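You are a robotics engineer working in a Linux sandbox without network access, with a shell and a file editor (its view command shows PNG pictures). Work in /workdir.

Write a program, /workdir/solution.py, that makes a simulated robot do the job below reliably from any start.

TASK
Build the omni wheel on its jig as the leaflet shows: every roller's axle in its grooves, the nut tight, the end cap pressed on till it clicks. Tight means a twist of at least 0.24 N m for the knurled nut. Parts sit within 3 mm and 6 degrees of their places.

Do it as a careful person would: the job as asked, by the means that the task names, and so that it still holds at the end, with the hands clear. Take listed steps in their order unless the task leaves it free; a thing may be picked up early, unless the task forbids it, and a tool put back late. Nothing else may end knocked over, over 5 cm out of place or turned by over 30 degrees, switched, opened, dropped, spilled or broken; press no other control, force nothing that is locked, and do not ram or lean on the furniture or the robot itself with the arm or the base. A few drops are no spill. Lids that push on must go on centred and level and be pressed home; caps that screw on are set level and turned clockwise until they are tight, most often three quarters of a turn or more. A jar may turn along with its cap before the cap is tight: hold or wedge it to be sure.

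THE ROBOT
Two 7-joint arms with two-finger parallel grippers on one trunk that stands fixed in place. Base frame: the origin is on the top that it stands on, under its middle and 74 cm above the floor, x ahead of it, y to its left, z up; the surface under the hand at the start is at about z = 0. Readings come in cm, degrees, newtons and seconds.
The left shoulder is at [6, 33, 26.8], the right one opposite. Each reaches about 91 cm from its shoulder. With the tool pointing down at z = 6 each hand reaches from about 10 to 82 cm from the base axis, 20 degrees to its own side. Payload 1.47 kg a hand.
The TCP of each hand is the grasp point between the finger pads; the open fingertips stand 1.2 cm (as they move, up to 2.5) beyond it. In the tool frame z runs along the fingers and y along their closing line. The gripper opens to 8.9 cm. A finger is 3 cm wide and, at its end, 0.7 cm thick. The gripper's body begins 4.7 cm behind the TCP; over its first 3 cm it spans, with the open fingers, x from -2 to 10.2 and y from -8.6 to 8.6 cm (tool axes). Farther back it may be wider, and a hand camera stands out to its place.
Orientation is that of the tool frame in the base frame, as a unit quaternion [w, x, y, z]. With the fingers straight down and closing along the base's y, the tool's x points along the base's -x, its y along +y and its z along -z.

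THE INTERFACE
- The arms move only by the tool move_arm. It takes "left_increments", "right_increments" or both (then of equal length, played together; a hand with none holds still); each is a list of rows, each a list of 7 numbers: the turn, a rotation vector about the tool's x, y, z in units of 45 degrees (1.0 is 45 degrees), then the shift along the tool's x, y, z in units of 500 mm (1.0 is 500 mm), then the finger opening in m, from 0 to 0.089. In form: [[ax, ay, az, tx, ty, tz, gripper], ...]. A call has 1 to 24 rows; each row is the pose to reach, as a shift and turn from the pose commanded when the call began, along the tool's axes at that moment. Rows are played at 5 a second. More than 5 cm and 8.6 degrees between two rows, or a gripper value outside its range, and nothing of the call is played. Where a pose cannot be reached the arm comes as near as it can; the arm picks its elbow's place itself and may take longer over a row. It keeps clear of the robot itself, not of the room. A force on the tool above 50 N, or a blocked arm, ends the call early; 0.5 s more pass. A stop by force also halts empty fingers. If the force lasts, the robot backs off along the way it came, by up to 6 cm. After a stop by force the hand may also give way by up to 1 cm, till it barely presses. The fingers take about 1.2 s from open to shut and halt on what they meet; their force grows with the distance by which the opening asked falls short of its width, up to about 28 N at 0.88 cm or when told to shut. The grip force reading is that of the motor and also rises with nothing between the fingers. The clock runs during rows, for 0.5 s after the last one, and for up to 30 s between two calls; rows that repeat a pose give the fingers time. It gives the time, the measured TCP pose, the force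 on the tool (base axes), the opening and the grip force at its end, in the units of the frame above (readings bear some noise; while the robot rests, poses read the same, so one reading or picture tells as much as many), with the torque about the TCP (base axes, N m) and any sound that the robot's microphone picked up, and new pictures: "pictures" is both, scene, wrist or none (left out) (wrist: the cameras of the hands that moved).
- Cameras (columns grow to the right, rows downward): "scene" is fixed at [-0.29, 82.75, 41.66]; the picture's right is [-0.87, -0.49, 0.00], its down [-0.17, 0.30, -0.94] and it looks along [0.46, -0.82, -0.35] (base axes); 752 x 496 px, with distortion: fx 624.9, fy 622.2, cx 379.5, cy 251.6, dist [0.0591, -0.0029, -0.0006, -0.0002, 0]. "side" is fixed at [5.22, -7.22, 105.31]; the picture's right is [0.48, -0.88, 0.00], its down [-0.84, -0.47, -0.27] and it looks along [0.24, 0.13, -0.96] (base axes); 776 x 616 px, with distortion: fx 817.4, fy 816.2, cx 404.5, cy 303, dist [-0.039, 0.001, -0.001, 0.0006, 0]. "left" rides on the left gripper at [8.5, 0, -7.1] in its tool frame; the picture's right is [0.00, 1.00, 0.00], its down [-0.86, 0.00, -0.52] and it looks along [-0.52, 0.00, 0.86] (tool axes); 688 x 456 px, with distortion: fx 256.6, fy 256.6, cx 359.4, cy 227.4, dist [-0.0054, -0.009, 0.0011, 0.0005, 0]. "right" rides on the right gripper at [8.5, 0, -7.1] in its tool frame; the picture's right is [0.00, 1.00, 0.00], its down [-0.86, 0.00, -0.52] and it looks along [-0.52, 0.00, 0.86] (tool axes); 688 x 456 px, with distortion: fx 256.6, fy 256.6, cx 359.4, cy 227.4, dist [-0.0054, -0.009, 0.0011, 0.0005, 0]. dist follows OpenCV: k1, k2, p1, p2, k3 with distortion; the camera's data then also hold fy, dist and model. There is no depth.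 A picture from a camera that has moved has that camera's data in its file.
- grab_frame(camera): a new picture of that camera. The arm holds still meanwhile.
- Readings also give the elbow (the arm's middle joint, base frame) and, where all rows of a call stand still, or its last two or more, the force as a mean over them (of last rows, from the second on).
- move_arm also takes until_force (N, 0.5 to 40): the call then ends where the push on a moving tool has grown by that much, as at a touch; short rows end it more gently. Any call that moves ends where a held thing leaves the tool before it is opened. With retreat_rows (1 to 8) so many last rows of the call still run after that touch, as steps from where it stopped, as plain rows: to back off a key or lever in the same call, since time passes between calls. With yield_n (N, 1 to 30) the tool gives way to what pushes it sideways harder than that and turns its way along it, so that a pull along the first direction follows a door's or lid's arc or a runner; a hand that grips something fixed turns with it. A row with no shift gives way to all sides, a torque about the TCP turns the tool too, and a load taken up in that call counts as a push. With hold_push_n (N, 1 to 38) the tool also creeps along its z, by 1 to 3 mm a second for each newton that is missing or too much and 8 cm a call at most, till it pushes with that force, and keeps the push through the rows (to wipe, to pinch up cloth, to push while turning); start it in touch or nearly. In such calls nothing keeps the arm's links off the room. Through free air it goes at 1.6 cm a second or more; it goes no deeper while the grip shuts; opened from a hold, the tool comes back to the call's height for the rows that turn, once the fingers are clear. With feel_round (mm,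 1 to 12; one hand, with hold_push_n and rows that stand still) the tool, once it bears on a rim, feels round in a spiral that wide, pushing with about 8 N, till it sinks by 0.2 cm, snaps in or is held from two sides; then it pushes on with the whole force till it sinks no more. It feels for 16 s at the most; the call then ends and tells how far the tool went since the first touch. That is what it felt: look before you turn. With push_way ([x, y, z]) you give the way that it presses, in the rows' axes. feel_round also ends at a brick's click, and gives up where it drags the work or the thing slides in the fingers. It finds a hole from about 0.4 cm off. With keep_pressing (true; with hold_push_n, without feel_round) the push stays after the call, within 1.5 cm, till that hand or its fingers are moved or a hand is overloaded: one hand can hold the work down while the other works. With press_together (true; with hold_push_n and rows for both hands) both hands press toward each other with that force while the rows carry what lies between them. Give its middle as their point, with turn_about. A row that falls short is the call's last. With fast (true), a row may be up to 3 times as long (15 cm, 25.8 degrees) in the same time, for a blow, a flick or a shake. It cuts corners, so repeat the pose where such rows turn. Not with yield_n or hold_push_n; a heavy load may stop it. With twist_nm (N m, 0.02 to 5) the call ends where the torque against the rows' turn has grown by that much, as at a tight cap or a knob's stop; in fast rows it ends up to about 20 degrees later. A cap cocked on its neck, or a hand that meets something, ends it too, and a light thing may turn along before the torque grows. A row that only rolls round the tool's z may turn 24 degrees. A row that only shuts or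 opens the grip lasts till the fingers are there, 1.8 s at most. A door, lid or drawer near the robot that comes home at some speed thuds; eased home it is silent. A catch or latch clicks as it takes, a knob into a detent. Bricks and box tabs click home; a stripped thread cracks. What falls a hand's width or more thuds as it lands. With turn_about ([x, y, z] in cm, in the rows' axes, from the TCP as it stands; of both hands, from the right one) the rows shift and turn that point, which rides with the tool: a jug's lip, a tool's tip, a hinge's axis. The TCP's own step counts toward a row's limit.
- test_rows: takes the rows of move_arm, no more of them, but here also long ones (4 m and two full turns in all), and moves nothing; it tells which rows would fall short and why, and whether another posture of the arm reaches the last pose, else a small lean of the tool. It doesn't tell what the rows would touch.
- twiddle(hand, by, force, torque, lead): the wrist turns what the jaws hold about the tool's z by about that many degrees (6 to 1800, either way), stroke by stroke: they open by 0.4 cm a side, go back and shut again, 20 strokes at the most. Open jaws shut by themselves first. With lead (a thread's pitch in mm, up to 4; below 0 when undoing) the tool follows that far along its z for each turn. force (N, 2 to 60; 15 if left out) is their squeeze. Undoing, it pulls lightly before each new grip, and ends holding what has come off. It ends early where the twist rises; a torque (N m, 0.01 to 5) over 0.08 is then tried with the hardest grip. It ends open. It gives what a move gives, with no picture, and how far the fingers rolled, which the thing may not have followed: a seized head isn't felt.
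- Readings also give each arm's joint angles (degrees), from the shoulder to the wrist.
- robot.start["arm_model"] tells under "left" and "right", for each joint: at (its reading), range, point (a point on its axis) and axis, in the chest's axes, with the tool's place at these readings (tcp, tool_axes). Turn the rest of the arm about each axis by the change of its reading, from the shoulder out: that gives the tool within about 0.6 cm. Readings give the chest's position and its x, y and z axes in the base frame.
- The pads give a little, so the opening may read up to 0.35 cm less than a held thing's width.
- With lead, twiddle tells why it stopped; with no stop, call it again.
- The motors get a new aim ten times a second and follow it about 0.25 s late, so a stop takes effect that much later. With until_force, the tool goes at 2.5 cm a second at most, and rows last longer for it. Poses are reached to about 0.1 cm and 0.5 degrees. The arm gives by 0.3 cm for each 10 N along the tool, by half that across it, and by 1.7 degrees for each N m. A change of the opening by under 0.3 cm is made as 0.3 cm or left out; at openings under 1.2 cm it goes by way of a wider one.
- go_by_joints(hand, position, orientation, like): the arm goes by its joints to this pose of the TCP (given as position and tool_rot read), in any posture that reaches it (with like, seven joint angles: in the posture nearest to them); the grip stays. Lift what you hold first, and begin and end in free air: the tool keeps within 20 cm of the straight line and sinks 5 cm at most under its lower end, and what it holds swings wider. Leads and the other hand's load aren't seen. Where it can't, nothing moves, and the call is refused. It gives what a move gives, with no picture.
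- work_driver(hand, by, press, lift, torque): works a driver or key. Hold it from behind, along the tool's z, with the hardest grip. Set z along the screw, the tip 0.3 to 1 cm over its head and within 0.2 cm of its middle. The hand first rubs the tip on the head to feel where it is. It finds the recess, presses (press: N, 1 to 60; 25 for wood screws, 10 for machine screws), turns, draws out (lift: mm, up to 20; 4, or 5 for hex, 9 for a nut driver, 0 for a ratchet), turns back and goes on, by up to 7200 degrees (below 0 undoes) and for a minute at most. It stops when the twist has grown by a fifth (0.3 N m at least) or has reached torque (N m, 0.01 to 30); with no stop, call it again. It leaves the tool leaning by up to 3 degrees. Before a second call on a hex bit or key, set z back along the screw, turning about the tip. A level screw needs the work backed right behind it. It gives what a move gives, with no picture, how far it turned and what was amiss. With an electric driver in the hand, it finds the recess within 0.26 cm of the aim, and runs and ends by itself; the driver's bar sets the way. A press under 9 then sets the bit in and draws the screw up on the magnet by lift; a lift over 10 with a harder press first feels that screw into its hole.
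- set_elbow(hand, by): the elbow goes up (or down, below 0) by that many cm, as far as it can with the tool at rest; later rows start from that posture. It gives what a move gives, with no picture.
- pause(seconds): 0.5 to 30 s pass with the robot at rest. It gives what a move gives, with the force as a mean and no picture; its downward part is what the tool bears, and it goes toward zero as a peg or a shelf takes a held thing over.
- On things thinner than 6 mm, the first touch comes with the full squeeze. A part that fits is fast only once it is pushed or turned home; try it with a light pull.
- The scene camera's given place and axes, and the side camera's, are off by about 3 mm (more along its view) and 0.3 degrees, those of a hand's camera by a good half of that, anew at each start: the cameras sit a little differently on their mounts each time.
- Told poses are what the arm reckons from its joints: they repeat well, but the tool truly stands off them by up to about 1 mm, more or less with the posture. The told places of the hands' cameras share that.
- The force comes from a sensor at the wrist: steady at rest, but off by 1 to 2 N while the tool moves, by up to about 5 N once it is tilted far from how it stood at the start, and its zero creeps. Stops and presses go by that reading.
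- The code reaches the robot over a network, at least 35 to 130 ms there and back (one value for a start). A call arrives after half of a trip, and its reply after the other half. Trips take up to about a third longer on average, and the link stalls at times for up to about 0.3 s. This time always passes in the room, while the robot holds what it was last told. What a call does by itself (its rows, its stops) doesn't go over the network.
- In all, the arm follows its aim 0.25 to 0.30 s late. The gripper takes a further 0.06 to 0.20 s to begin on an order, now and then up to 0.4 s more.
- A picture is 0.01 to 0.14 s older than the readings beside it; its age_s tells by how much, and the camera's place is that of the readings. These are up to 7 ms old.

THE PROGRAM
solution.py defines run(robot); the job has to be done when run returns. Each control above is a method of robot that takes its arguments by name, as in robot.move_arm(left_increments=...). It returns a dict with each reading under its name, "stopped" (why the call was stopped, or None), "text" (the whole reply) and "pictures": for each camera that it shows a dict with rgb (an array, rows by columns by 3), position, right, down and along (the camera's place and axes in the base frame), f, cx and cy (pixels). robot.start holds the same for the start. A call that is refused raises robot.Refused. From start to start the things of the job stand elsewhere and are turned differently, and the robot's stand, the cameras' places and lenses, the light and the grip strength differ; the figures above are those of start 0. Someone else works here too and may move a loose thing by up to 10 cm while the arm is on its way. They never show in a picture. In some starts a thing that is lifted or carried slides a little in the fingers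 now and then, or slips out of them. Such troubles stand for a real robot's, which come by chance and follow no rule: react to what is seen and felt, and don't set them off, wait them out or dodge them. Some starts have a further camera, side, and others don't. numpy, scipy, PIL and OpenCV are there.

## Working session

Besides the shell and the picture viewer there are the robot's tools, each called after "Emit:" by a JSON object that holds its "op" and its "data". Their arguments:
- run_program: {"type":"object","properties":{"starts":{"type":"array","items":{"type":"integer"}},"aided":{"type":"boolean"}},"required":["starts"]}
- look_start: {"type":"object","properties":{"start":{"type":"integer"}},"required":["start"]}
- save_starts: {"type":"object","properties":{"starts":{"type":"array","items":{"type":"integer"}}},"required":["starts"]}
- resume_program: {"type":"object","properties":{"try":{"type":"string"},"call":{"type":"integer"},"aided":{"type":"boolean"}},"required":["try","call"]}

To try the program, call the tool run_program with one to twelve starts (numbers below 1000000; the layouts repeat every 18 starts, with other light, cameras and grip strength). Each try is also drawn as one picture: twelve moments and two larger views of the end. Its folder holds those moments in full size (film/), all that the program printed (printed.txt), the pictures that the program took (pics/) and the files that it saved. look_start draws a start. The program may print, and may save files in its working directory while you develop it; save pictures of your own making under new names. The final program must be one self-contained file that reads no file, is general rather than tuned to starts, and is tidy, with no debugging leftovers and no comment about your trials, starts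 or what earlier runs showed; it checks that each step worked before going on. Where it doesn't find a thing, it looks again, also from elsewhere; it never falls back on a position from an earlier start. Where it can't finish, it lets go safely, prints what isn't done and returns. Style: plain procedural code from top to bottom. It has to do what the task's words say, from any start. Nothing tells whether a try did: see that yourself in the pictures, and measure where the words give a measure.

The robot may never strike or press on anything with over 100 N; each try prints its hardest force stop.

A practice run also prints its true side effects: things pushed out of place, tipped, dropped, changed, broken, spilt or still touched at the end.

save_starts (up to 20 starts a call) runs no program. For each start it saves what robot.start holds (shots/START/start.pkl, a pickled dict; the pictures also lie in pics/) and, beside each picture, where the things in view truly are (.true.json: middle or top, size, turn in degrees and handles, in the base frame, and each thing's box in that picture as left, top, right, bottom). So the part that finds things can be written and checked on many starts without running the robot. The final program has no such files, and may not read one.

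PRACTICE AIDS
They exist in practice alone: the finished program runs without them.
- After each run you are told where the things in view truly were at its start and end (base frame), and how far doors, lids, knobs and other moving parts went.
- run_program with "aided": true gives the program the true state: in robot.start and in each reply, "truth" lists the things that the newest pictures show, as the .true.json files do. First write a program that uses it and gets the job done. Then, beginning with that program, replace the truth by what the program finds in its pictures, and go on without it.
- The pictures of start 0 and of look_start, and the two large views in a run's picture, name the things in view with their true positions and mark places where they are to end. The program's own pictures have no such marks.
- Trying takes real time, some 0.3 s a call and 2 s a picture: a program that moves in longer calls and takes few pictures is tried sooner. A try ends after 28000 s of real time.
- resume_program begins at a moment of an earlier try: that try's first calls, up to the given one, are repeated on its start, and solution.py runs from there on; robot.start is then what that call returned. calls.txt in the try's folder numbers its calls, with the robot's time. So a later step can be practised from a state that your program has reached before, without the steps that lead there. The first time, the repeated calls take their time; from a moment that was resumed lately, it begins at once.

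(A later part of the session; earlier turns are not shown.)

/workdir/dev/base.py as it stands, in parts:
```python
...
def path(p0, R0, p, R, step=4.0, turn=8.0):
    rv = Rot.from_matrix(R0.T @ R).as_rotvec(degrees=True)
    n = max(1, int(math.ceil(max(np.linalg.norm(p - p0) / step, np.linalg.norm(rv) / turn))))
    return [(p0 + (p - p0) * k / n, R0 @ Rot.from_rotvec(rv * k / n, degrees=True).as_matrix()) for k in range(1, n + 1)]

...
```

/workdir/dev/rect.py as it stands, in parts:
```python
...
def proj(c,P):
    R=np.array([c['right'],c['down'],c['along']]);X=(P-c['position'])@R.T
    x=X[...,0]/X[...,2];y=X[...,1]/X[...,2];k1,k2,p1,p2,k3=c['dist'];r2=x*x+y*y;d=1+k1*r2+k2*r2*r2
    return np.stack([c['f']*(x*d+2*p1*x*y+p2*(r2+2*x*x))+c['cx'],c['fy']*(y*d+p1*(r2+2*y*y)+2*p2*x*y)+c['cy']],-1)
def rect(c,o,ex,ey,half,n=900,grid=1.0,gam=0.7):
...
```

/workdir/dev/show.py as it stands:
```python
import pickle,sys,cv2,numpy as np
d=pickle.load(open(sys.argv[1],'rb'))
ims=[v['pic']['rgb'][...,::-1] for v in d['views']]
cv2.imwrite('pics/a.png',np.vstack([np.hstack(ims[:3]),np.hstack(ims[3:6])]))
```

Emit:
{"op": "run_program", "data": {"starts": [21,22,23,24,25,26,27,28], "aided": true}}

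```text
start 21: the program ran to its end; ended at 31 s after 14 calls; force stops 0; side effects: none; picture: runs/007_start21/film.png
truly, at the start (base frame, cm): drive hub middle [42.2, 12.0, 4.5], turned 8.0 degrees; inner spider middle [19.2, -14.8, 0.8], turned -87.0 degrees; middle spider middle [38.1, -7.5, 1.5], turned -75.0 degrees; outer spider middle [37.4, -28.8, 0.5], turned -21.0 degrees; clamp washer middle [44.6, 19.2, 1.2], turned -93.0 degrees; roller middle [24.5, 32.9, 2.0], turned -90.0 degrees; roller middle [15.3, 13.8, 1.4], turned -3.0 degrees; roller middle [24.5, 23.7, 2.0], turned -90.0 degrees; roller middle [21.2, -5.4, 1.4], turned 57.0 degrees; roller middle [34.3, 12.1, 1.8], turned 177.0 degrees; roller middle [35.6, 31.2, 2.0], turned -95.0 degrees; roller middle [14.9, -3.9, 1.4], turned 62.0 degrees; roller middle [24.6, 13.5, 1.4], turned -78.0 degrees; knurled nut middle [44.4, 25.5, 0.7], turned -89.0 degrees; end cap middle [9.1, 15.2, 0.8], turned 89.0 degrees; leaflet middle [58.4, 5.5, 13.3], turned -90.0 degrees
truly, at the end (base frame, cm): drive hub middle [42.2, 12.0, 4.5], turned 8.0 degrees; inner spider middle [19.2, -14.8, 0.8], turned -87.0 degrees; middle spider middle [38.1, -7.5, 1.5], turned -75.0 degrees; outer spider middle [37.4, -28.8, 0.5], turned -21.0 degrees; clamp washer middle [44.6, 19.2, 1.2], turned -93.0 degrees; roller middle [24.5, 32.9, 2.0], turned -90.0 degrees; roller middle [15.3, 13.8, 1.4], turned -3.0 degrees; roller middle [24.5, 23.7, 2.0], turned -90.0 degrees; roller middle [21.2, -5.4, 1.4], turned 57.0 degrees; roller middle [34.3, 12.1, 1.8], turned 177.0 degrees; roller middle [35.6, 31.2, 2.0], turned -95.0 degrees; roller middle [14.9, -3.9, 1.4], turned 62.0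 degrees; roller middle [24.6, 13.5, 1.4], turned -78.0 degrees; knurled nut middle [44.4, 25.5, 0.7], turned -89.0 degrees; end cap middle [9.1, 15.2, 0.8], turned 89.0 degrees; roller holder middle [35.4, 28.9, 1.1], turned -95.0 degrees

start 22: the program ran to its end; ended at 32 s after 14 calls; force stops 0; side effects: none; picture: runs/007_start22/film.png
truly, at the start (base frame, cm): drive hub middle [42.4, 18.7, 4.5], turned -87.0 degrees; inner spider middle [26.3, -11.7, 0.8], turned -93.0 degrees; middle spider middle [40.5, -9.5, 1.5], turned -90.0 degrees; outer spider middle [18.9, -31.0, 0.5], turned 81.0 degrees; clamp washer middle [41.7, 26.4, 1.2], turned -85.0 degrees; roller middle [37.1, 9.5, 1.4], turned -125.0 degrees; roller middle [9.0, 16.2, 1.4], turned -54.0 degrees; roller middle [16.5, 1.4, 1.4], turned -77.0 degrees; roller middle [33.6, -5.2, 1.4], turned 99.0 degrees; roller middle [34.1, 32.0, 2.0], turned -88.0 degrees; roller middle [34.2, 27.4, 2.0], turned -88.0 degrees; roller middle [34.4, 22.8, 2.0], turned -88.0 degrees; roller middle [27.9, 10.4, 2.2], turned 67.0 degrees; knurled nut middle [41.2, 38.0, 0.7], turned -88.0 degrees; end cap middle [16.9, 6.5, 0.8], turned 51.0 degrees; leaflet middle [58.1, 5.0, 13.3], turned -90.0 degrees
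truly, at the end (base frame, cm): drive hub middle [42.4, 18.7, 4.5], turned -87.0 degrees; inner spider middle [26.3, -11.7, 0.8], turned -93.0 degrees; middle spider middle [40.5, -9.5, 1.5], turned -90.0 degrees; outer spider middle [18.9, -31.0, 0.5], turned 81.0 degrees; clamp washer middle [41.7, 26.4, 1.2], turned -85.0 degrees; roller middle [37.1, 9.5, 1.4], turned -125.0 degrees; roller middle [9.0, 16.2, 1.4], turned -54.0 degrees; roller middle [16.5, 1.4, 1.4], turned -77.0 degrees; roller middle [33.6, -5.2, 1.4], turned 99.0 degrees; roller middle [34.1, 32.0, 2.0], turned -88.0 degrees; roller middle [34.2, 27.4, 2.0], turned -88.0 degrees; roller middle [34.4, 22.8, 2.0], turned -88.0 degrees; roller middle [27.9, 10.4, 2.2], turned 67.0 degrees; knurled nut middle [41.2, 38.0, 0.7], turned -88.0 degrees; end cap middle [16.9, 6.5, 0.8], turned 51.0 degrees; roller holder middle [34.3, 25.1, 1.1], turned -88.0 degrees

start 23: the program ran to its end; ended at 31 s after 14 calls; force stops 0; side effects: none; picture: runs/007_start23/film.png
truly, at the start (base frame, cm): drive hub middle [16.4, 4.0, 4.5], turned -76.0 degrees; inner spider middle [20.1, -14.0, 0.8], turned 168.0 degrees; middle spider middle [39.1, -13.6, 1.5], turned -93.0 degrees; outer spider middle [34.1, -35.3, 0.5], turned -95.0 degrees; clamp washer middle [43.7, 21.6, 1.2], turned -121.0 degrees; roller middle [26.2, 35.9, 2.0], turned -100.0 degrees; roller middle [25.4, 31.4, 2.0], turned -100.0 degrees; roller middle [39.5, 10.7, 1.4], turned 15.0 degrees; roller middle [16.3, 12.1, 1.4], turned -127.0 degrees; roller middle [34.5, 32.9, 2.0], turned -90.0 degrees; roller middle [12.0, 22.8, 1.4], turned 169.0 degrees; roller middle [29.3, -2.4, 1.4], turned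 150.0 degrees; roller middle [40.8, -0.7, 1.4], turned 95.0 degrees; knurled nut middle [48.2, 33.1, 0.7], turned -54.0 degrees; end cap middle [19.8, -1.7, 0.8], turned -17.0 degrees; roller holder middle [34.5, 26.0, 1.1], turned -90.0 degrees
truly, at the end (base frame, cm): drive hub middle [16.4, 4.0, 4.5], turned -76.0 degrees; inner spider middle [20.1, -14.0, 0.8], turned 168.0 degrees; middle spider middle [39.1, -13.6, 1.5], turned -93.0 degrees; outer spider middle [34.1, -35.3, 0.5], turned -95.0 degrees; clamp washer middle [43.7, 21.6, 1.2], turned -121.0 degrees; roller middle [26.2, 35.9, 2.0], turned -100.0 degrees; roller middle [25.4, 31.4, 2.0], turned -100.0 degrees; roller middle [39.5, 10.7, 1.4], turned 15.0 degrees; roller middle [16.3, 12.1, 1.4], turned -127.0 degrees; roller middle [34.5, 32.9, 2.0], turned -90.0 degrees; roller middle [12.0, 22.8, 1.4], turned 169.0 degrees; roller middle [29.3, -2.4, 1.4], turned 150.0 degrees; roller middle [40.8, -0.7, 1.4], turned 95.0 degrees; knurled nut middle [48.2, 33.1, 0.7], turned -54.0 degrees; end cap middle [19.8, -1.7, 0.8], turned -17.0 degrees; roller holder middle [34.5, 26.0, 1.1], turned -90.0 degrees

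start 24: the program ran to its end; ended at 20 s after 13 calls; force stops 0; side effects: none; picture: runs/007_start24/film.png
truly, at the start (base frame, cm): drive hub middle [41.3, -7.1, 4.5], turned 114.0 degrees; inner spider middle [10.4, -18.4, 0.8], turned -94.0 degrees; middle spider middle [36.2, -20.0, 1.5], turned -110.0 degrees; outer spider middle [32.7, -45.6, 0.5], turned -10.0 degrees; clamp washer middle [44.8, 13.5, 1.2], turned -78.0 degrees; roller middle [12.0, -4.5, 1.4], turned 140.0 degrees; roller middle [24.5, 18.3, 2.0], turned -90.0 degrees; roller middle [36.8, 1.4, 1.4], turned -15.0 degrees; roller middle [25.5, -9.0, 2.2], turned 95.0 degrees; roller middle [33.2, 23.7, 2.0], turned -87.0 degrees; roller middle [14.4, 17.8, 1.4], turned -78.0 degrees; roller middle [33.6, 14.5, 2.0], turned -87.0 degrees; roller middle [14.5, 3.0, 1.4], turned -66.0 degrees; knurled nut middle [42.4, -0.3, 0.7], turned -176.0 degrees; end cap middle [30.7, 2.8, 0.8], turned -69.0 degrees; washer rest middle [44.8, 13.5, 0.9], turned -78.0 degrees
truly, at the end (base frame, cm): drive hub middle [41.3, -7.1, 4.5], turned 114.0 degrees; inner spider middle [10.4, -18.4, 0.8], turned -94.0 degrees; middle spider middle [36.2, -20.0, 1.5], turned -110.0 degrees; outer spider middle [32.7, -45.6, 0.5], turned -10.0 degrees; clamp washer middle [44.8, 13.5, 1.2], turned -78.0 degrees; roller middle [12.0, -4.5, 1.4], turned 140.0 degrees; roller middle [24.5, 18.3, 2.0], turned -90.0 degrees; roller middle [36.8, 1.4, 1.4], turned -15.0 degrees; roller middle [25.5, -9.0, 2.2], turned 95.0 degrees; roller middle [33.2, 23.7, 2.0], turned -87.0 degrees; roller middle [14.4, 17.8, 1.4], turned -78.0 degrees; roller middle [33.6, 14.5, 2.0], turned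 -87.0 degrees; roller middle [14.5, 3.0, 1.4], turned -66.0 degrees; knurled nut middle [42.4, -0.3, 0.7], turned -176.0 degrees; end cap middle [30.7, 2.8, 0.8], turned -69.0 degrees; roller holder middle [33.5, 16.8, 1.1], turned -87.0 degrees
      [1 go_by_joints t=2] stopped=None | head pan, tilt: [-19.7, 61.1]
      [2 go_by_joints t=4] stopped=None | head pan, tilt: [-19.7, 61.1]
      [3 go_by_joints t=6] stopped=None | head pan, tilt: [-19.7, 61.1]
      [4 go_by_joints t=8] stopped=None | head pan, tilt: [-19.7, 61.1]
      [5 go_by_joints t=10] stopped=None | head pan, tilt: [-19.7, 61.1]
      [6 go_by_joints t=12] stopped=None | head pan, tilt: [-19.7, 61.1]
      [7 go_by_joints t=20] stopped=None | head pan, tilt: [-19.7, 61.1]

start 25: the program ran to its end; ended at 32 s after 14 calls; force stops 0; side effects: none; picture: runs/007_start25/film.png
truly, at the start (base frame, cm): drive hub middle [39.7, 2.9, 4.5], turned 81.0 degrees; inner spider middle [18.3, -5.5, 0.8], turned -17.0 degrees; middle spider middle [40.0, -11.9, 1.5], turned -88.0 degrees; outer spider middle [47.0, -28.8, 0.5], turned -63.0 degrees; clamp washer middle [42.8, 26.4, 1.2], turned -101.0 degrees; roller middle [6.8, 15.8, 1.4], turned 111.0 degrees; roller middle [24.9, 29.8, 2.0], turned -91.0 degrees; roller middle [24.8, 25.2, 2.0], turned -91.0 degrees; roller middle [25.1, 12.8, 1.4], turned -91.0 degrees; roller middle [41.1, 13.1, 1.4], turned 82.0 degrees; roller middle [32.5, 12.8, 1.4], turned -101.0 degrees; roller middle [22.3, 10.6, 1.7], turned -93.0 degrees; roller middle [15.0, 6.0, 1.4], turned -158.0 degrees; knurled nut middle [42.2, 34.9, 0.7], turned -63.0 degrees; end cap middle [44.7, -2.6, 0.8], turned -95.0 degrees; roller holder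 middle [34.5, 26.0, 1.1], turned -90.0 degrees
truly, at the end (base frame, cm): drive hub middle [39.7, 2.9, 4.5], turned 81.0 degrees; inner spider middle [18.3, -5.5, 0.8], turned -17.0 degrees; middle spider middle [40.0, -11.9, 1.5], turned -88.0 degrees; outer spider middle [47.0, -28.8, 0.5], turned -63.0 degrees; clamp washer middle [42.8, 26.4, 1.2], turned -101.0 degrees; roller middle [6.8, 15.8, 1.4], turned 111.0 degrees; roller middle [24.9, 29.8, 2.0], turned -91.0 degrees; roller middle [24.8, 25.2, 2.0], turned -91.0 degrees; roller middle [25.1, 12.8, 1.4], turned -91.0 degrees; roller middle [41.1, 13.1, 1.4], turned 82.0 degrees; roller middle [32.5, 12.8, 1.4], turned -101.0 degrees; roller middle [22.3, 10.6, 1.7], turned -93.0 degrees; roller middle [15.0, 6.0, 1.4], turned -158.0 degrees; knurled nut middle [42.2, 34.9, 0.7], turned -63.0 degrees; end cap middle [44.7, -2.6, 0.8], turned -95.0 degrees; roller holder middle [34.5, 26.0, 1.1], turned -90.0 degrees

start 26: the program ran to its end; ended at 28 s after 14 calls; force stops 0; side effects: none; picture: runs/007_start26/film.png
truly, at the start (base frame, cm): drive hub middle [38.4, -0.5, 4.5], turned -89.0 degrees; inner spider middle [19.5, -25.0, 0.8], turned -45.0 degrees; middle spider middle [35.3, -24.2, 1.5], turned -88.0 degrees; outer spider middle [20.0, -44.1, 0.5], turned 20.0 degrees; clamp washer middle [38.7, 9.0, 1.2], turned -81.0 degrees; roller middle [21.9, 0.0, 1.4], turned 102.0 degrees; roller middle [8.2, 9.5, 1.4], turned -26.0 degrees; roller middle [9.4, -5.4, 1.4], turned 152.0 degrees; roller middle [7.0, -10.7, 1.4], turned -113.0 degrees; roller middle [30.6, 17.6, 2.0], turned -89.0 degrees; roller middle [38.2, -14.4, 1.4], turned 102.0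 degrees; roller middle [30.1, 2.9, 1.9], turned -9.0 degrees; roller middle [10.4, -0.5, 1.4], turned -36.0 degrees; knurled nut middle [33.6, -6.9, 0.7], turned 21.0 degrees; end cap middle [39.9, -9.3, 0.8], turned -138.0 degrees; leaflet middle [53.0, -15.3, 13.3], turned -90.0 degrees
truly, at the end (base frame, cm): drive hub middle [38.4, -0.5, 4.5], turned -89.0 degrees; inner spider middle [19.5, -25.0, 0.8], turned -45.0 degrees; middle spider middle [35.3, -24.2, 1.5], turned -88.0 degrees; outer spider middle [20.0, -44.1, 0.5], turned 20.0 degrees; clamp washer middle [38.7, 9.0, 1.2], turned -81.0 degrees; roller middle [21.9, 0.0, 1.4], turned 102.0 degrees; roller middle [8.2, 9.5, 1.4], turned -26.0 degrees; roller middle [9.4, -5.4, 1.4], turned 152.0 degrees; roller middle [7.0, -10.7, 1.4], turned -113.0 degrees; roller middle [30.6, 17.6, 2.0], turned -89.0 degrees; roller middle [38.2, -14.4, 1.4], turned 102.0 degrees; roller middle [30.1, 2.9, 1.9], turned -9.0 degrees; roller middle [10.4, -0.5, 1.4], turned -36.0 degrees; knurled nut middle [33.6, -6.9, 0.7], turned 21.0 degrees; end cap middle [39.9, -9.3, 0.8], turned -138.0 degrees; leaflet middle [53.0, -15.3, 13.3], turned -90.0 degrees

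start 27: the program ran to its end; ended at 32 s after 14 calls; force stops 0; side effects: none; picture: runs/007_start27/film.png
truly, at the start (base frame, cm): drive hub middle [43.7, 15.2, 4.5], turned -98.0 degrees; inner spider middle [22.8, -11.8, 0.8], turned -49.0 degrees; middle spider middle [40.5, -9.5, 1.5], turned -90.0 degrees; outer spider middle [33.9, -30.4, 0.5], turned -135.0 degrees; clamp washer middle [42.8, 28.8, 1.2], turned -102.0 degrees; roller middle [34.2, 8.1, 2.2], turned -9.0 degrees; roller middle [23.0, 28.8, 2.0], turned -84.0 degrees; roller middle [9.4, 16.3, 1.4], turned -137.0 degrees; roller middle [24.1, 19.7, 2.0], turned -84.0 degrees; roller middle [35.4, 36.5, 2.0], turned -91.0 degrees; roller middle [35.3, 31.9, 2.0], turned -91.0 degrees; roller middle [21.4, 11.5, 1.4], turned -156.0 degrees; roller middle [35.8, 15.4, 1.4], turned 102.0 degrees; knurled nut middle [43.1, 6.0, 0.7], turned 16.0 degrees; end cap middle [21.7, 1.9, 0.8], turned -121.0 degrees; roller holder middle [35.2, 29.6, 1.1], turned -91.0 degrees
truly, at the end (base frame, cm): drive hub middle [43.7, 15.2, 4.5], turned -98.0 degrees; inner spider middle [22.8, -11.8, 0.8], turned -49.0 degrees; middle spider middle [40.5, -9.5, 1.5], turned -90.0 degrees; outer spider middle [33.9, -30.4, 0.5], turned -135.0 degrees; clamp washer middle [42.8, 28.8, 1.2], turned -102.0 degrees; roller middle [34.2, 8.1, 2.2], turned -9.0 degrees; roller middle [23.0, 28.8, 2.0], turned -84.0 degrees; roller middle [9.4, 16.3, 1.4], turned -137.0 degrees; roller middle [24.1, 19.7, 2.0], turned -84.0 degrees; roller middle [35.4, 36.5, 2.0], turned -91.0 degrees; roller middle [35.3, 31.9, 2.0], turned -91.0 degrees; roller middle [21.4, 11.5, 1.4],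 turned -156.0 degrees; roller middle [35.8, 15.4, 1.4], turned 102.0 degrees; knurled nut middle [43.1, 6.0, 0.7], turned 16.0 degrees; end cap middle [21.7, 1.9, 0.8], turned -121.0 degrees; roller holder middle [35.2, 29.6, 1.1], turned -91.0 degrees

start 28: the program ran to its end; ended at 28 s after 14 calls; force stops 0; side effects: none; picture: runs/007_start28/film.png
truly, at the start (base frame, cm): drive hub middle [9.1, 11.0, 4.5], turned 2.0 degrees; inner spider middle [16.3, -8.3, 0.8], turned -73.0 degrees; middle spider middle [38.3, -6.1, 1.5], turned -109.0 degrees; outer spider middle [28.7, -29.1, 0.5], turned -147.0 degrees; clamp washer middle [44.2, 27.1, 1.2], turned -90.0 degrees; roller middle [23.2, 30.2, 2.0], turned -89.0 degrees; roller middle [17.3, 3.5, 1.4], turned -78.0 degrees; roller middle [42.8, 9.6, 1.4], turned -102.0 degrees; roller middle [23.3, 16.4, 2.0], turned -89.0 degrees; roller middle [29.3, 10.0, 2.2], turned -105.0 degrees; roller middle [34.5, 28.1, 2.0], turned -86.0 degrees; roller middle [34.9, 23.5, 2.0], turned -86.0 degrees; roller middle [35.2, 18.9, 2.0], turned -86.0 degrees; knurled nut middle [14.1, 17.8, 0.7], turned 16.0 degrees; end cap middle [36.4, 11.8, 0.8], turned 70.0 degrees; washer rest middle [44.2, 27.1, 0.9], turned -90.0 degrees
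truly, at the end (base frame, cm): drive hub middle [9.1, 11.0, 4.5], turned 2.0 degrees; inner spider middle [16.3, -8.3, 0.8], turned -73.0 degrees; middle spider middle [38.3, -6.1, 1.5], turned -109.0 degrees; outer spider middle [28.7, -29.1, 0.5], turned -147.0 degrees; clamp washer middle [44.2, 27.1, 1.2], turned -90.0 degrees; roller middle [23.2, 30.2, 2.0], turned -89.0 degrees; roller middle [17.3, 3.5, 1.4], turned -78.0 degrees; roller middle [42.8, 9.6, 1.4], turned -102.0 degrees; roller middle [23.3, 16.4, 2.0], turned -89.0 degrees; roller middle [29.3, 10.0, 2.2], turned -105.0 degrees; roller middle [34.5, 28.1, 2.0], turned -86.0 degrees; roller middle [34.9, 23.5, 2.0], turned -86.0 degrees; roller middle [35.2, 18.9, 2.0], turned -86.0 degrees; knurled nut middle [14.1, 17.8, 0.7], turned 16.0 degrees; end cap middle [36.4, 11.8, 0.8], turned 70.0 degrees; roller holder middle [34.7, 25.8, 1.1], turned -86.0 degrees
```

Emit:
{"op": "run_program", "data": {"starts": [29,30,31,32,33,34,35], "aided": true}}

```text
start 29: the program ran to its end; ended at 34 s after 14 calls; force stops 0; side effects: none; picture: runs/008_start29/film.png
truly, at the start (base frame, cm): drive hub middle [43.7, 15.7, 4.5], turned -79.0 degrees; inner spider middle [14.2, -3.7, 0.8], turned -156.0 degrees; middle spider middle [38.8, -10.1, 1.5], turned -77.0 degrees; outer spider middle [23.1, -26.2, 0.5], turned 169.0 degrees; clamp washer middle [43.6, 23.5, 1.2], turned -100.0 degrees; roller middle [18.5, 7.9, 1.4], turned 95.0 degrees; roller middle [24.5, 24.4, 1.9], turned 127.0 degrees; roller middle [21.7, 13.5, 1.4], turned -113.0 degrees; roller middle [43.0, 7.0, 1.4], turned -4.0 degrees; roller middle [34.1, 34.6, 2.0], turned -94.0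 degrees; roller middle [33.1, 24.1, 1.9], turned -147.0 degrees; roller middle [26.7, -4.1, 1.4], turned 164.0 degrees; roller middle [5.5, 13.6, 1.4], turned 0.0 degrees; knurled nut middle [41.8, 33.8, 0.7], turned -116.0 degrees; end cap middle [32.6, 15.0, 0.8], turned -143.0 degrees; leaflet middle [58.4, 5.5, 13.3], turned -90.0 degrees
truly, at the end (base frame, cm): drive hub middle [43.7, 15.7, 4.5], turned -79.0 degrees; inner spider middle [14.2, -3.7, 0.8], turned -156.0 degrees; middle spider middle [38.8, -10.1, 1.5], turned -77.0 degrees; outer spider middle [23.1, -26.2, 0.5], turned 169.0 degrees; clamp washer middle [43.6, 23.5, 1.2], turned -100.0 degrees; roller middle [18.5, 7.9, 1.4], turned 95.0 degrees; roller middle [24.5, 24.4, 1.9], turned 127.0 degrees; roller middle [21.7, 13.5, 1.4], turned -113.0 degrees; roller middle [43.0, 7.0, 1.4], turned -4.0 degrees; roller middle [34.1, 34.6, 2.0], turned -94.0 degrees; roller middle [33.1, 24.1, 1.9], turned -147.0 degrees; roller middle [26.7, -4.1, 1.4], turned 164.0 degrees; roller middle [5.5, 13.6, 1.4], turned 0.0 degrees; knurled nut middle [41.8, 33.8, 0.7], turned -116.0 degrees; end cap middle [32.6, 15.0, 0.8], turned -143.0 degrees; roller holder middle [33.6, 27.8, 1.1], turned -94.0 degrees

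start 30: the program ran to its end; ended at 29 s after 14 calls; force stops 0; side effects: none; picture: runs/008_start30/film.png
truly, at the start (base frame, cm): drive hub middle [40.7, 8.3, 4.5], turned -174.0 degrees; inner spider middle [20.0, -20.6, 0.8], turned -17.0 degrees; middle spider middle [40.3, -9.8, 1.5], turned -91.0 degrees; outer spider middle [44.0, -31.6, 0.5], turned 163.0 degrees; clamp washer middle [44.3, 28.6, 1.2], turned -77.0 degrees; roller middle [24.5, 32.9, 2.0], turned -90.0 degrees; roller middle [24.5, 28.3, 2.0], turned -90.0 degrees; roller middle [9.6, 2.7, 1.4], turned 101.0 degrees; roller middle [23.4, 16.2, 1.7], turned 177.0 degrees; roller middle [33.5, 33.6, 2.0], turned -94.0 degrees; roller middle [31.6, 13.2, 1.4], turned -44.0 degrees; roller middle [19.9, 7.9, 1.4], turned 4.0 degrees; roller middle [26.3, -5.0, 1.4], turned 10.0 degrees; knurled nut middle [12.5, 10.6, 0.7], turned -125.0 degrees; end cap middle [40.1, 0.4, 0.8], turned 145.0 degrees; roller holder middle [33.1, 26.7, 1.1], turned -94.0 degrees
truly, at the end (base frame, cm): drive hub middle [40.7, 8.3, 4.5], turned -174.0 degrees; inner spider middle [20.0, -20.6, 0.8], turned -17.0 degrees; middle spider middle [40.3, -9.8, 1.5], turned -91.0 degrees; outer spider middle [44.0, -31.6, 0.5], turned 163.0 degrees; clamp washer middle [44.3, 28.6, 1.2], turned -77.0 degrees; roller middle [24.5, 32.9, 2.0], turned -90.0 degrees; roller middle [24.5, 28.3, 2.0], turned -90.0 degrees; roller middle [9.6, 2.7, 1.4], turned 101.0 degrees; roller middle [23.4, 16.2, 1.7], turned 177.0 degrees; roller middle [33.5, 33.6, 2.0], turned -94.0 degrees; roller middle [31.6, 13.2, 1.4], turned -44.0 degrees; roller middle [19.9, 7.9, 1.4], turned 4.0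 degrees; roller middle [26.3, -5.0, 1.4], turned 10.0 degrees; knurled nut middle [12.5, 10.6, 0.7], turned -125.0 degrees; end cap middle [40.1, 0.4, 0.8], turned 145.0 degrees; roller holder middle [33.1, 26.7, 1.1], turned -94.0 degrees

start 31: the program ran to its end; ended at 18 s after 13 calls; force stops 0; side effects: none; picture: runs/008_start31/film.png
truly, at the start (base frame, cm): drive hub middle [36.6, -0.7, 4.5], turned -62.0 degrees; inner spider middle [5.9, -16.6, 0.8], turned 46.0 degrees; middle spider middle [34.2, -14.2, 1.5], turned -91.0 degrees; outer spider middle [43.4, -31.9, 0.5], turned -126.0 degrees; clamp washer middle [39.1, 17.1, 1.2], turned -74.0 degrees; roller middle [21.0, 26.7, 2.0], turned -88.0 degrees; roller middle [21.2, 22.1, 2.0], turned -88.0 degrees; roller middle [12.2, 7.2, 1.4], turned -101.0 degrees; roller middle [21.5, 12.9, 2.0], turned -88.0 degrees; roller middle [30.9, 28.7, 2.0], turned -93.0 degrees; roller middle [9.0, 18.9, 1.4], turned 137.0 degrees; roller middle [16.0, 2.1, 1.4], turned 91.0 degrees; roller middle [19.2, -12.1, 1.4], turned -87.0 degrees; knurled nut middle [40.2, 29.9, 0.7], turned -126.0 degrees; end cap middle [9.3, -2.9, 0.8], turned -63.0 degrees; leaflet middle [53.4, 0.5, 13.3], turned -90.0 degrees
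truly, at the end (base frame, cm): drive hub middle [36.6, -0.7, 4.5], turned -62.0 degrees; inner spider middle [5.9, -16.6, 0.8], turned 46.0 degrees; middle spider middle [34.2, -14.2, 1.5], turned -91.0 degrees; outer spider middle [43.4, -31.9, 0.5], turned -126.0 degrees; clamp washer middle [39.1, 17.1, 1.2], turned -74.0 degrees; roller middle [21.0, 26.7, 2.0], turned -88.0 degrees; roller middle [21.2, 22.1, 2.0], turned -88.0 degrees; roller middle [12.2, 7.2, 1.4], turned -101.0 degrees; roller middle [21.5, 12.9, 2.0], turned -88.0 degrees; roller middle [30.9, 28.7, 2.0], turned -93.0 degrees; roller middle [9.0, 18.9, 1.4], turned 137.0 degrees; roller middle [16.0, 2.1, 1.4], turned 91.0 degrees; roller middle [19.2, -12.1, 1.4], turned -87.0 degrees; knurled nut middle [40.2, 29.9, 0.7], turned -126.0 degrees; end cap middle [9.3, -2.9, 0.8], turned -63.0 degrees; roller holder middle [30.5, 21.8, 1.1], turned -93.0 degrees
      [1 go_by_joints t=2] stopped=None | head pan, tilt: [0.3, 68.4]
      [2 go_by_joints t=3] stopped=None | head pan, tilt: [0.3, 68.4]
      [3 go_by_joints t=5] stopped=None | head pan, tilt: [0.3, 68.4]
      [4 go_by_joints t=7] stopped=None | head pan, tilt: [0.3, 68.4]
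      [5 go_by_joints t=8] stopped=None | head pan, tilt: [0.3, 68.4]
      [6 go_by_joints t=10] stopped=None | head pan, tilt: [0.3, 68.4]
      [7 go_by_joints t=18] stopped=None | head pan, tilt: [0.3, 68.4]

start 32: the program ran to its end; ended at 29 s after 14 calls; force stops 0; side effects: none; picture: runs/008_start32/film.png
truly, at the start (base frame, cm): drive hub middle [44.6, 9.2, 4.5], turned -99.0 degrees; inner spider middle [15.1, -9.8, 0.8], turned -54.0 degrees; middle spider middle [39.8, -12.9, 1.5], turned -90.0 degrees; outer spider middle [22.5, -34.6, 0.5], turned -39.0 degrees; clamp washer middle [44.3, 26.2, 1.2], turned -107.0 degrees; roller middle [24.4, 37.3, 2.0], turned -96.0 degrees; roller middle [24.0, 32.7, 2.0], turned -96.0 degrees; roller middle [38.6, 9.4, 1.4], turned -7.0 degrees; roller middle [23.1, 23.6, 2.0], turned -96.0 degrees; roller middle [20.7, 10.8, 1.4], turned 31.0 degrees; roller middle [13.7, 18.9, 1.4], turned -103.0 degrees; roller middle [36.0, 19.2, 1.9], turned 14.0 degrees; roller middle [13.9, 8.0, 1.4], turned 49.0 degrees; knurled nut middle [43.7, 36.9, 0.7], turned -71.0 degrees; end cap middle [42.0, -1.3, 0.8], turned 70.0 degrees; roller holder middle [34.5, 27.2, 1.1], turned -80.0 degrees
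truly, at the end (base frame, cm): drive hub middle [44.6, 9.2, 4.5], turned -99.0 degrees; inner spider middle [15.1, -9.8, 0.8], turned -54.0 degrees; middle spider middle [39.8, -12.9, 1.5], turned -90.0 degrees; outer spider middle [22.5, -34.6, 0.5], turned -39.0 degrees; clamp washer middle [44.3, 26.2, 1.2], turned -107.0 degrees; roller middle [24.4, 37.3, 2.0], turned -96.0 degrees; roller middle [24.0, 32.7, 2.0], turned -96.0 degrees; roller middle [38.6, 9.4, 1.4], turned -7.0 degrees; roller middle [23.1, 23.6, 2.0], turned -96.0 degrees; roller middle [20.7, 10.8, 1.4], turned 31.0 degrees; roller middle [13.7, 18.9, 1.4], turned -103.0 degrees; roller middle [36.0, 19.2, 1.9], turned 14.0 degrees; roller middle [13.9, 8.0, 1.4], turned 49.0 degrees; knurled nut middle [43.7, 36.9, 0.7], turned -71.0 degrees; end cap middle [42.0, -1.3, 0.8], turned 70.0 degrees; roller holder middle [34.5, 27.2, 1.1], turned -80.0 degrees

start 33: the program ran to its end; ended at 32 s after 14 calls; force stops 0; side effects: none; picture: runs/008_start33/film.png
truly, at the start (base frame, cm): drive hub middle [38.4, 13.5, 4.5], turned -82.0 degrees; inner spider middle [18.0, -17.2, 0.8], turned -76.0 degrees; middle spider middle [34.2, -14.0, 1.5], turned -92.0 degrees; outer spider middle [22.9, -37.0, 0.5], turned -141.0 degrees; clamp washer middle [38.3, 20.9, 1.2], turned -95.0 degrees; roller middle [4.9, 13.6, 1.4], turned 8.0 degrees; roller middle [19.5, 23.3, 2.0], turned -90.0 degrees; roller middle [18.8, 2.2, 2.2], turned 162.0 degrees; roller middle [11.4, -6.2, 1.4], turned -131.0 degrees; roller middle [27.7, 27.7, 2.0], turned -82.0 degrees; roller middle [28.4, 23.2, 2.0], turned -82.0 degrees; roller middle [29.0, 18.6, 2.0], turned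 -82.0 degrees; roller middle [29.3, 9.8, 1.4], turned 20.0 degrees; knurled nut middle [39.9, 31.2, 0.7], turned -94.0 degrees; end cap middle [36.2, -0.9, 0.8], turned -38.0 degrees; washer rest middle [38.3, 20.9, 0.9], turned -95.0 degrees
truly, at the end (base frame, cm): drive hub middle [38.4, 13.5, 4.5], turned -82.0 degrees; inner spider middle [18.0, -17.2, 0.8], turned -76.0 degrees; middle spider middle [34.2, -14.0, 1.5], turned -92.0 degrees; outer spider middle [22.9, -37.0, 0.5], turned -141.0 degrees; clamp washer middle [38.3, 20.9, 1.2], turned -95.0 degrees; roller middle [4.9, 13.6, 1.4], turned 8.0 degrees; roller middle [19.5, 23.3, 2.0], turned -90.0 degrees; roller middle [18.8, 2.2, 2.2], turned 162.0 degrees; roller middle [11.4, -6.2, 1.4], turned -131.0 degrees; roller middle [27.7, 27.7, 2.0], turned -82.0 degrees; roller middle [28.4, 23.2, 2.0], turned -82.0 degrees; roller middle [29.0, 18.6, 2.0], turned -82.0 degrees; roller middle [29.3, 9.8, 1.4], turned 20.0 degrees; knurled nut middle [39.9, 31.2, 0.7], turned -94.0 degrees; end cap middle [36.2, -0.9, 0.8], turned -38.0 degrees; roller holder middle [28.7, 20.9, 1.1], turned -82.0 degrees

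start 34: the program ran to its end; ended at 30 s after 14 calls; force stops 0; side effects: none; picture: runs/008_start34/film.png
truly, at the start (base frame, cm): drive hub middle [37.0, 12.9, 4.5], turned -85.0 degrees; inner spider middle [19.7, -15.9, 0.8], turned -66.0 degrees; middle spider middle [35.5, -14.5, 1.5], turned -90.0 degrees; outer spider middle [22.3, -35.9, 0.5], turned -163.0 degrees; clamp washer middle [37.0, 21.7, 1.2], turned -113.0 degrees; roller middle [2.9, 14.6, 1.4], turned -24.0 degrees; roller middle [20.6, 24.2, 2.0], turned -86.0 degrees; roller middle [20.9, 19.6, 2.0], turned -86.0 degrees; roller middle [28.8, -3.6, 2.2], turned 134.0 degrees; roller middle [38.6, 0.4, 1.4], turned 166.0 degrees; roller middle [21.4, 4.0, 2.2], turned 155.0 degrees; roller middle [12.2, 12.5, 1.4], turned 163.0 degrees; roller middle [28.5, 7.8, 1.5], turned 166.0 degrees; knurled nut middle [44.1, 29.6, 0.7], turned -100.0 degrees; end cap middle [40.2, 7.2, 0.8], turned -40.0 degrees; washer rest middle [37.0, 21.7, 0.9], turned -113.0 degrees
truly, at the end (base frame, cm): drive hub middle [37.0, 12.9, 4.5], turned -85.0 degrees; inner spider middle [19.7, -15.9, 0.8], turned -66.0 degrees; middle spider middle [35.5, -14.5, 1.5], turned -90.0 degrees; outer spider middle [22.3, -35.9, 0.5], turned -163.0 degrees; clamp washer middle [37.0, 21.7, 1.2], turned -113.0 degrees; roller middle [2.9, 14.6, 1.4], turned -24.0 degrees; roller middle [20.6, 24.2, 2.0], turned -86.0 degrees; roller middle [20.9, 19.6, 2.0], turned -86.0 degrees; roller middle [28.8, -3.6, 2.2], turned 134.0 degrees; roller middle [38.6, 0.4, 1.4], turned 166.0 degrees; roller middle [21.4, 4.0, 2.2], turned 155.0 degrees; roller middle [12.2, 12.5, 1.4], turned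 163.0 degrees; roller middle [28.5, 7.8, 1.5], turned 166.0 degrees; knurled nut middle [44.1, 29.6, 0.7], turned -100.0 degrees; end cap middle [40.2, 7.2, 0.8], turned -40.0 degrees; washer rest middle [37.0, 21.7, 0.9], turned -113.0 degrees

start 35: the program ran to its end; ended at 30 s after 14 calls; force stops 0; side effects: none; picture: runs/008_start35/film.png
truly, at the start (base frame, cm): drive hub middle [41.0, 14.9, 4.5], turned 30.0 degrees; inner spider middle [19.9, -12.2, 0.8], turned 127.0 degrees; middle spider middle [40.0, -16.3, 1.5], turned -176.0 degrees; outer spider middle [39.2, -35.9, 0.5], turned -116.0 degrees; clamp washer middle [43.9, 30.1, 1.2], turned -94.0 degrees; roller middle [26.5, 32.8, 2.0], turned -91.0 degrees; roller middle [14.1, 24.7, 1.4], turned 178.0 degrees; roller middle [13.7, 0.6, 1.4], turned 9.0 degrees; roller middle [30.6, 10.4, 2.2], turned -8.0 degrees; roller middle [35.4, 36.4, 2.0], turned -87.0 degrees; roller middle [35.7, 31.8, 2.0], turned -87.0 degrees; roller middle [24.2, 5.0, 2.2], turned 19.0 degrees; roller middle [35.5, 24.9, 1.9], turned 8.0 degrees; knurled nut middle [31.1, -5.5, 0.7], turned 171.0 degrees; end cap middle [17.3, 6.8, 0.8], turned -25.0 degrees; leaflet middle [58.4, 5.5, 13.3], turned -90.0 degrees
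truly, at the end (base frame, cm): drive hub middle [41.0, 14.9, 4.5], turned 30.0 degrees; inner spider middle [19.9, -12.2, 0.8], turned 127.0 degrees; middle spider middle [40.0, -16.3, 1.5], turned -176.0 degrees; outer spider middle [39.2, -35.9, 0.5], turned -116.0 degrees; clamp washer middle [43.9, 30.1, 1.2], turned -94.0 degrees; roller middle [26.5, 32.8, 2.0], turned -91.0 degrees; roller middle [14.1, 24.7, 1.4], turned 178.0 degrees; roller middle [13.7, 0.6, 1.4], turned 9.0 degrees; roller middle [30.6, 10.4, 2.2], turned -8.0 degrees; roller middle [35.4, 36.4, 2.0], turned -87.0 degrees; roller middle [35.7, 31.8, 2.0], turned -87.0 degrees; roller middle [24.2, 5.0, 2.2], turned 19.0 degrees; roller middle [35.5, 24.9, 1.9], turned 8.0 degrees; knurled nut middle [31.1, -5.5, 0.7], turned 171.0 degrees; end cap middle [17.3, 6.8, 0.8], turned -25.0 degrees; roller holder middle [35.8, 29.5, 1.1], turned -87.0 degrees
```

```bash
cd /workdir; cat runs/007_start24/calls.txt | cut -c1-260; python3 - <<'E'
import pickle,glob,numpy as np
for f in sorted(glob.glob('runs/00[678]_*/survey.pkl')):
    d=pickle.load(open(f,'rb'));s=d['start']
    print(f[5:16],list(s['pictures']),[k for k in s if 'head' in k],[ (v['reply'][v['hand']+'_position']) for v in d['views']][-1], s['pictures']['scene']['position'],s['pictures'].get('side',{}).get('position'))
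E
python3 dev/show.py runs/007_start24/survey.pkl
```

```text
1 1.5 s go_by_joints
2 1.6 s grab_frame
3 3.7 s go_by_joints
4 3.8 s grab_frame
5 6.5 s go_by_joints
6 6.6 s grab_frame
7 7.9 s go_by_joints
8 9.7 s go_by_joints
9 9.8 s grab_frame
10 11.9 s go_by_joints
11 12.0 s grab_frame
12 19.9 s go_by_joints
13 20.0 s grab_frame
006_start18 ['scene', 'right', 'left', 'side'] [] [33.03, -35.01, 29.01] [52.68 82.12 41.41] [-7.06 51.01 84.74]
006_start19 ['scene', 'right', 'left', 'side'] [] [32.96, -35.01, 29.04] [51.25 80.52 38.18] [  4.04   4.46 106.54]
006_start20 ['scene', 'right', 'left', 'side'] [] [32.98, -34.96, 28.97] [53.36 82.88 36.5 ] [-63.78 196.61  60.12]
007_start21 ['scene', 'right', 'left', 'side'] [] [31.03, -34.99, 28.98] [55.16 82.44 35.29] [  2.53   2.65 109.63]
007_start22 ['scene', 'right', 'left', 'side'] [] [30.99, -35.0, 29.02] [43.39 85.59 47.78] [  4.65  31.53 106.48]
007_start23 ['scene', 'right', 'left', 'side'] [] [31.05, -34.99, 29.03] [51.27 83.52 40.06] [ -3.82   2.05 108.53]
007_start24 ['scene', 'right', 'left', 'side'] ['head pan, tilt'] [30.97, -34.97, 29.01] [-9.84 -2.21 79.03] [  7.75  -6.05 107.69]
007_start25 ['scene', 'right', 'left', 'side'] [] [31.0, -34.99, 28.99] [35.36 91.88 40.46] [  4.94  20.33 108.41]
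007_start26 ['scene', 'right', 'left', 'side'] [] [31.01, -34.99, 28.99] [-45.64  42.74  44.73] [ -8.92 -39.98  99.96]
007_start27 ['scene', 'right', 'left', 'side'] [] [31.06, -34.97, 29.02] [-10.44 115.85  56.02] [  3.79   7.53 108.07]
007_start28 ['scene', 'right', 'left', 'side'] [] [30.98, -34.99, 28.97] [11.65 80.97 50.54] [ -7.06  -9.19 105.39]
008_start29 ['scene', 'right', 'left', 'side'] [] [30.99, -34.97, 29.01] [47.43 85.68 45.71] [ -0.61  -2.72 103.57]
008_start30 ['scene', 'right', 'left', 'side'] [] [31.05, -35.01, 28.97] [ 17.62 117.9   65.27] [ -5.64   3.27 107.1 ]
008_start31 ['scene', 'right', 'left', 'side'] ['head pan, tilt'] [31.03, -35.01, 29.0] [-1.037e+01  4.000e-02  7.825e+01] [ -1.88   8.55 108.41]
008_start32 ['scene', 'right', 'left', 'side'] [] [31.01, -35.03, 28.97] [ 37.09 118.79  59.61] [ -6.6   19.55 104.63]
008_start33 ['scene', 'right', 'left', 'side'] [] [31.05, -34.98, 29.01] [24.   77.7  56.17] [-11.21  -0.32 105.51]
008_start34 ['scene', 'right', 'left', 'side'] [] [31.04, -35.03, 29.03] [31.34 80.26 47.62] [ -7.3   -6.2  105.86]
008_start35 ['scene', 'right', 'left', 'side'] [] [31.02, -34.99, 28.99] [42.09 84.21 57.01] [-10.93  19.39 109.55]
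```

View /workdir/runs/007_start24/film.png

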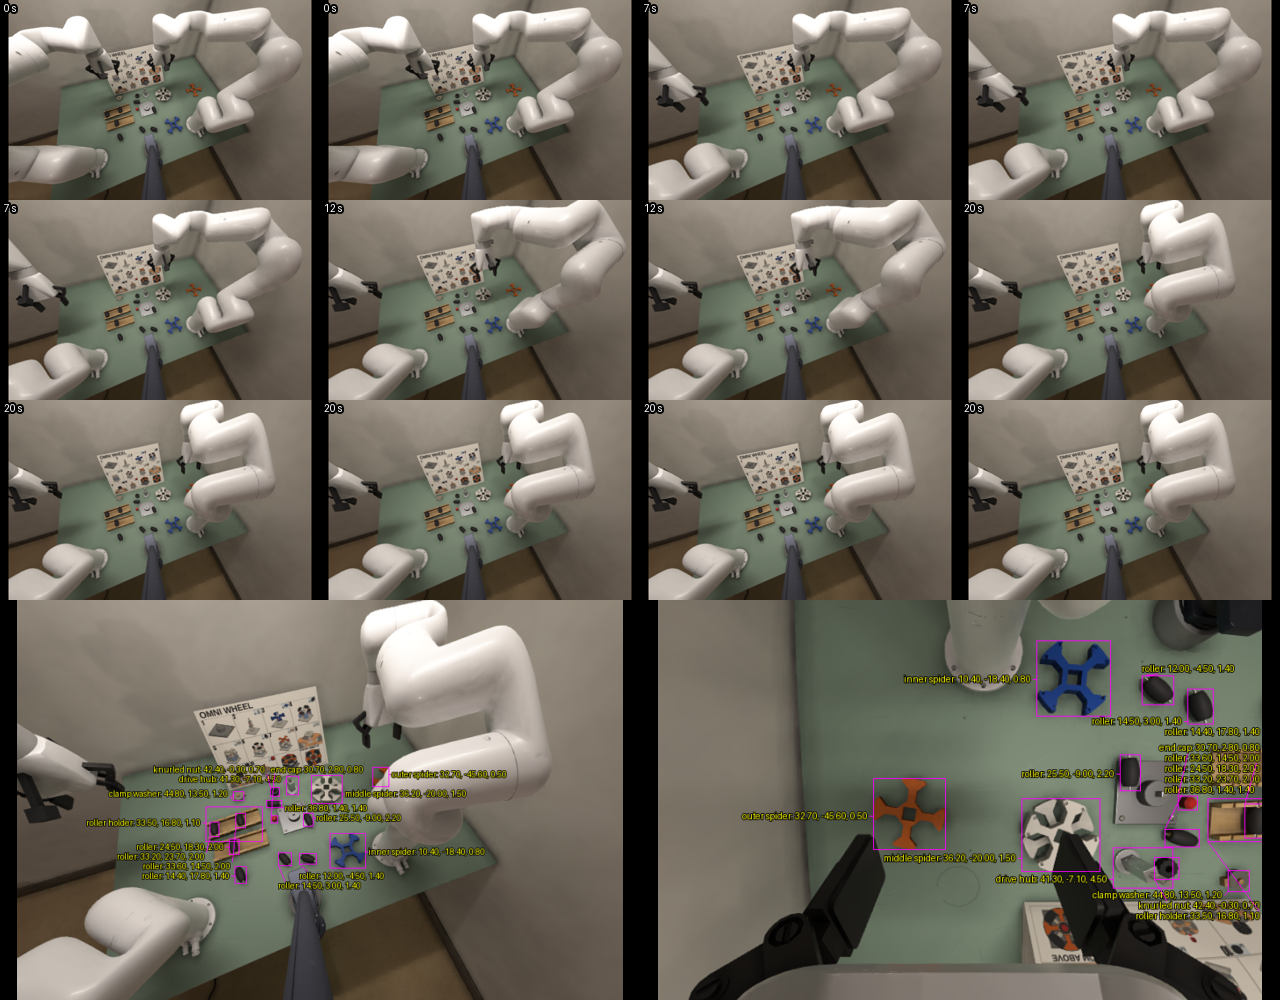

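```bash
cd /workdir; python3 - <<'E'
import pickle,numpy as np,cv2,sys
sys.path.insert(0,'dev')
from rect import *
# tray and mast, rectified
d=pickle.load(open('runs/007_start25/survey.pkl','rb'))
ims=[]
c=d['views'][1]['pic']
for z in(0,2.0):
    ims.append(rect(c,[34.5,26,z],[0,-1,0],[1,0,0],11,700))
d=pickle.load(open('runs/007_start26/survey.pkl','rb'))
a=np.hstack(ims)
b=[cv2.resize((255*(d['views'][i]['pic']['rgb'][0:130,x0:x0+175,::-1]/255.)**.6).astype(np.uint8),None,fx=4,fy=4,interpolation=cv2.INTER_CUBIC) for i,x0 in((0,220),(1,80))]
cv2.imwrite('pics/a.png',np.vstack([a,np.hstack(b)]))
import glob,os
ims=[]
for k in (2,8,10,13):
    for cam in('scene',):
        s=pickle.load(open(f'shots/{k}/start.pkl','rb'));c=s['pictures'][cam]
        uv=proj(c,np.array([[0,0,8.]]))[0];print(k,c['position'],uv)
for k in range(18):
    s=pickle.load(open(f'shots/{k}/start.pkl','rb'));c=s['pictures']['scene']
    uv=proj(c,np.array([[0,0,8.]]))[0]
    if 60<uv[0]<690 and uv[1]<440:
        v=np.array(c['position'])*[1,1,0];v/=np.linalg.norm(v)
        ims.append(rect(c,[0,0,10],[1,0,0] ,[0,0,1],16,480,2.0));print(k,c['position'])
while len(ims)%4: ims.append(ims[0]*0)
ims=ims[:8]
cv2.imwrite('pics/b.png',np.vstack([np.hstack(ims[k:k+4]) for k in range(0,len(ims),4)]))
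E
```

```text
2 [ 4.29 84.61 51.81] [662.60939221 283.74140178]
8 [25.13 68.04 39.41] [496.90057137 295.98161229]
10 [41.31 80.36 41.06] [544.44401687 253.43808565]
13 [36.11 87.85 35.16] [529.598429  264.9327638]
1 [ 7.18 76.96 54.1 ]
2 [ 4.29 84.61 51.81]
3 [26.43 85.08 51.28]
4 [51.26 81.88 49.82]
5 [ 44.36 125.41  43.71]
6 [37.93 70.56 49.12]
7 [54.82 86.34 46.58]
8 [25.13 68.04 39.41]
9 [57.98 79.9  47.28]
10 [41.31 80.36 41.06]
11 [54.33 86.01 53.07]
12 [57.07 83.05 42.87]
13 [36.11 87.85 35.16]
14 [ 8.38 84.91 49.39]
15 [50.51 72.51 54.44]
16 [23.35 82.75 41.17]
17 [35.83 96.54 48.43]
```

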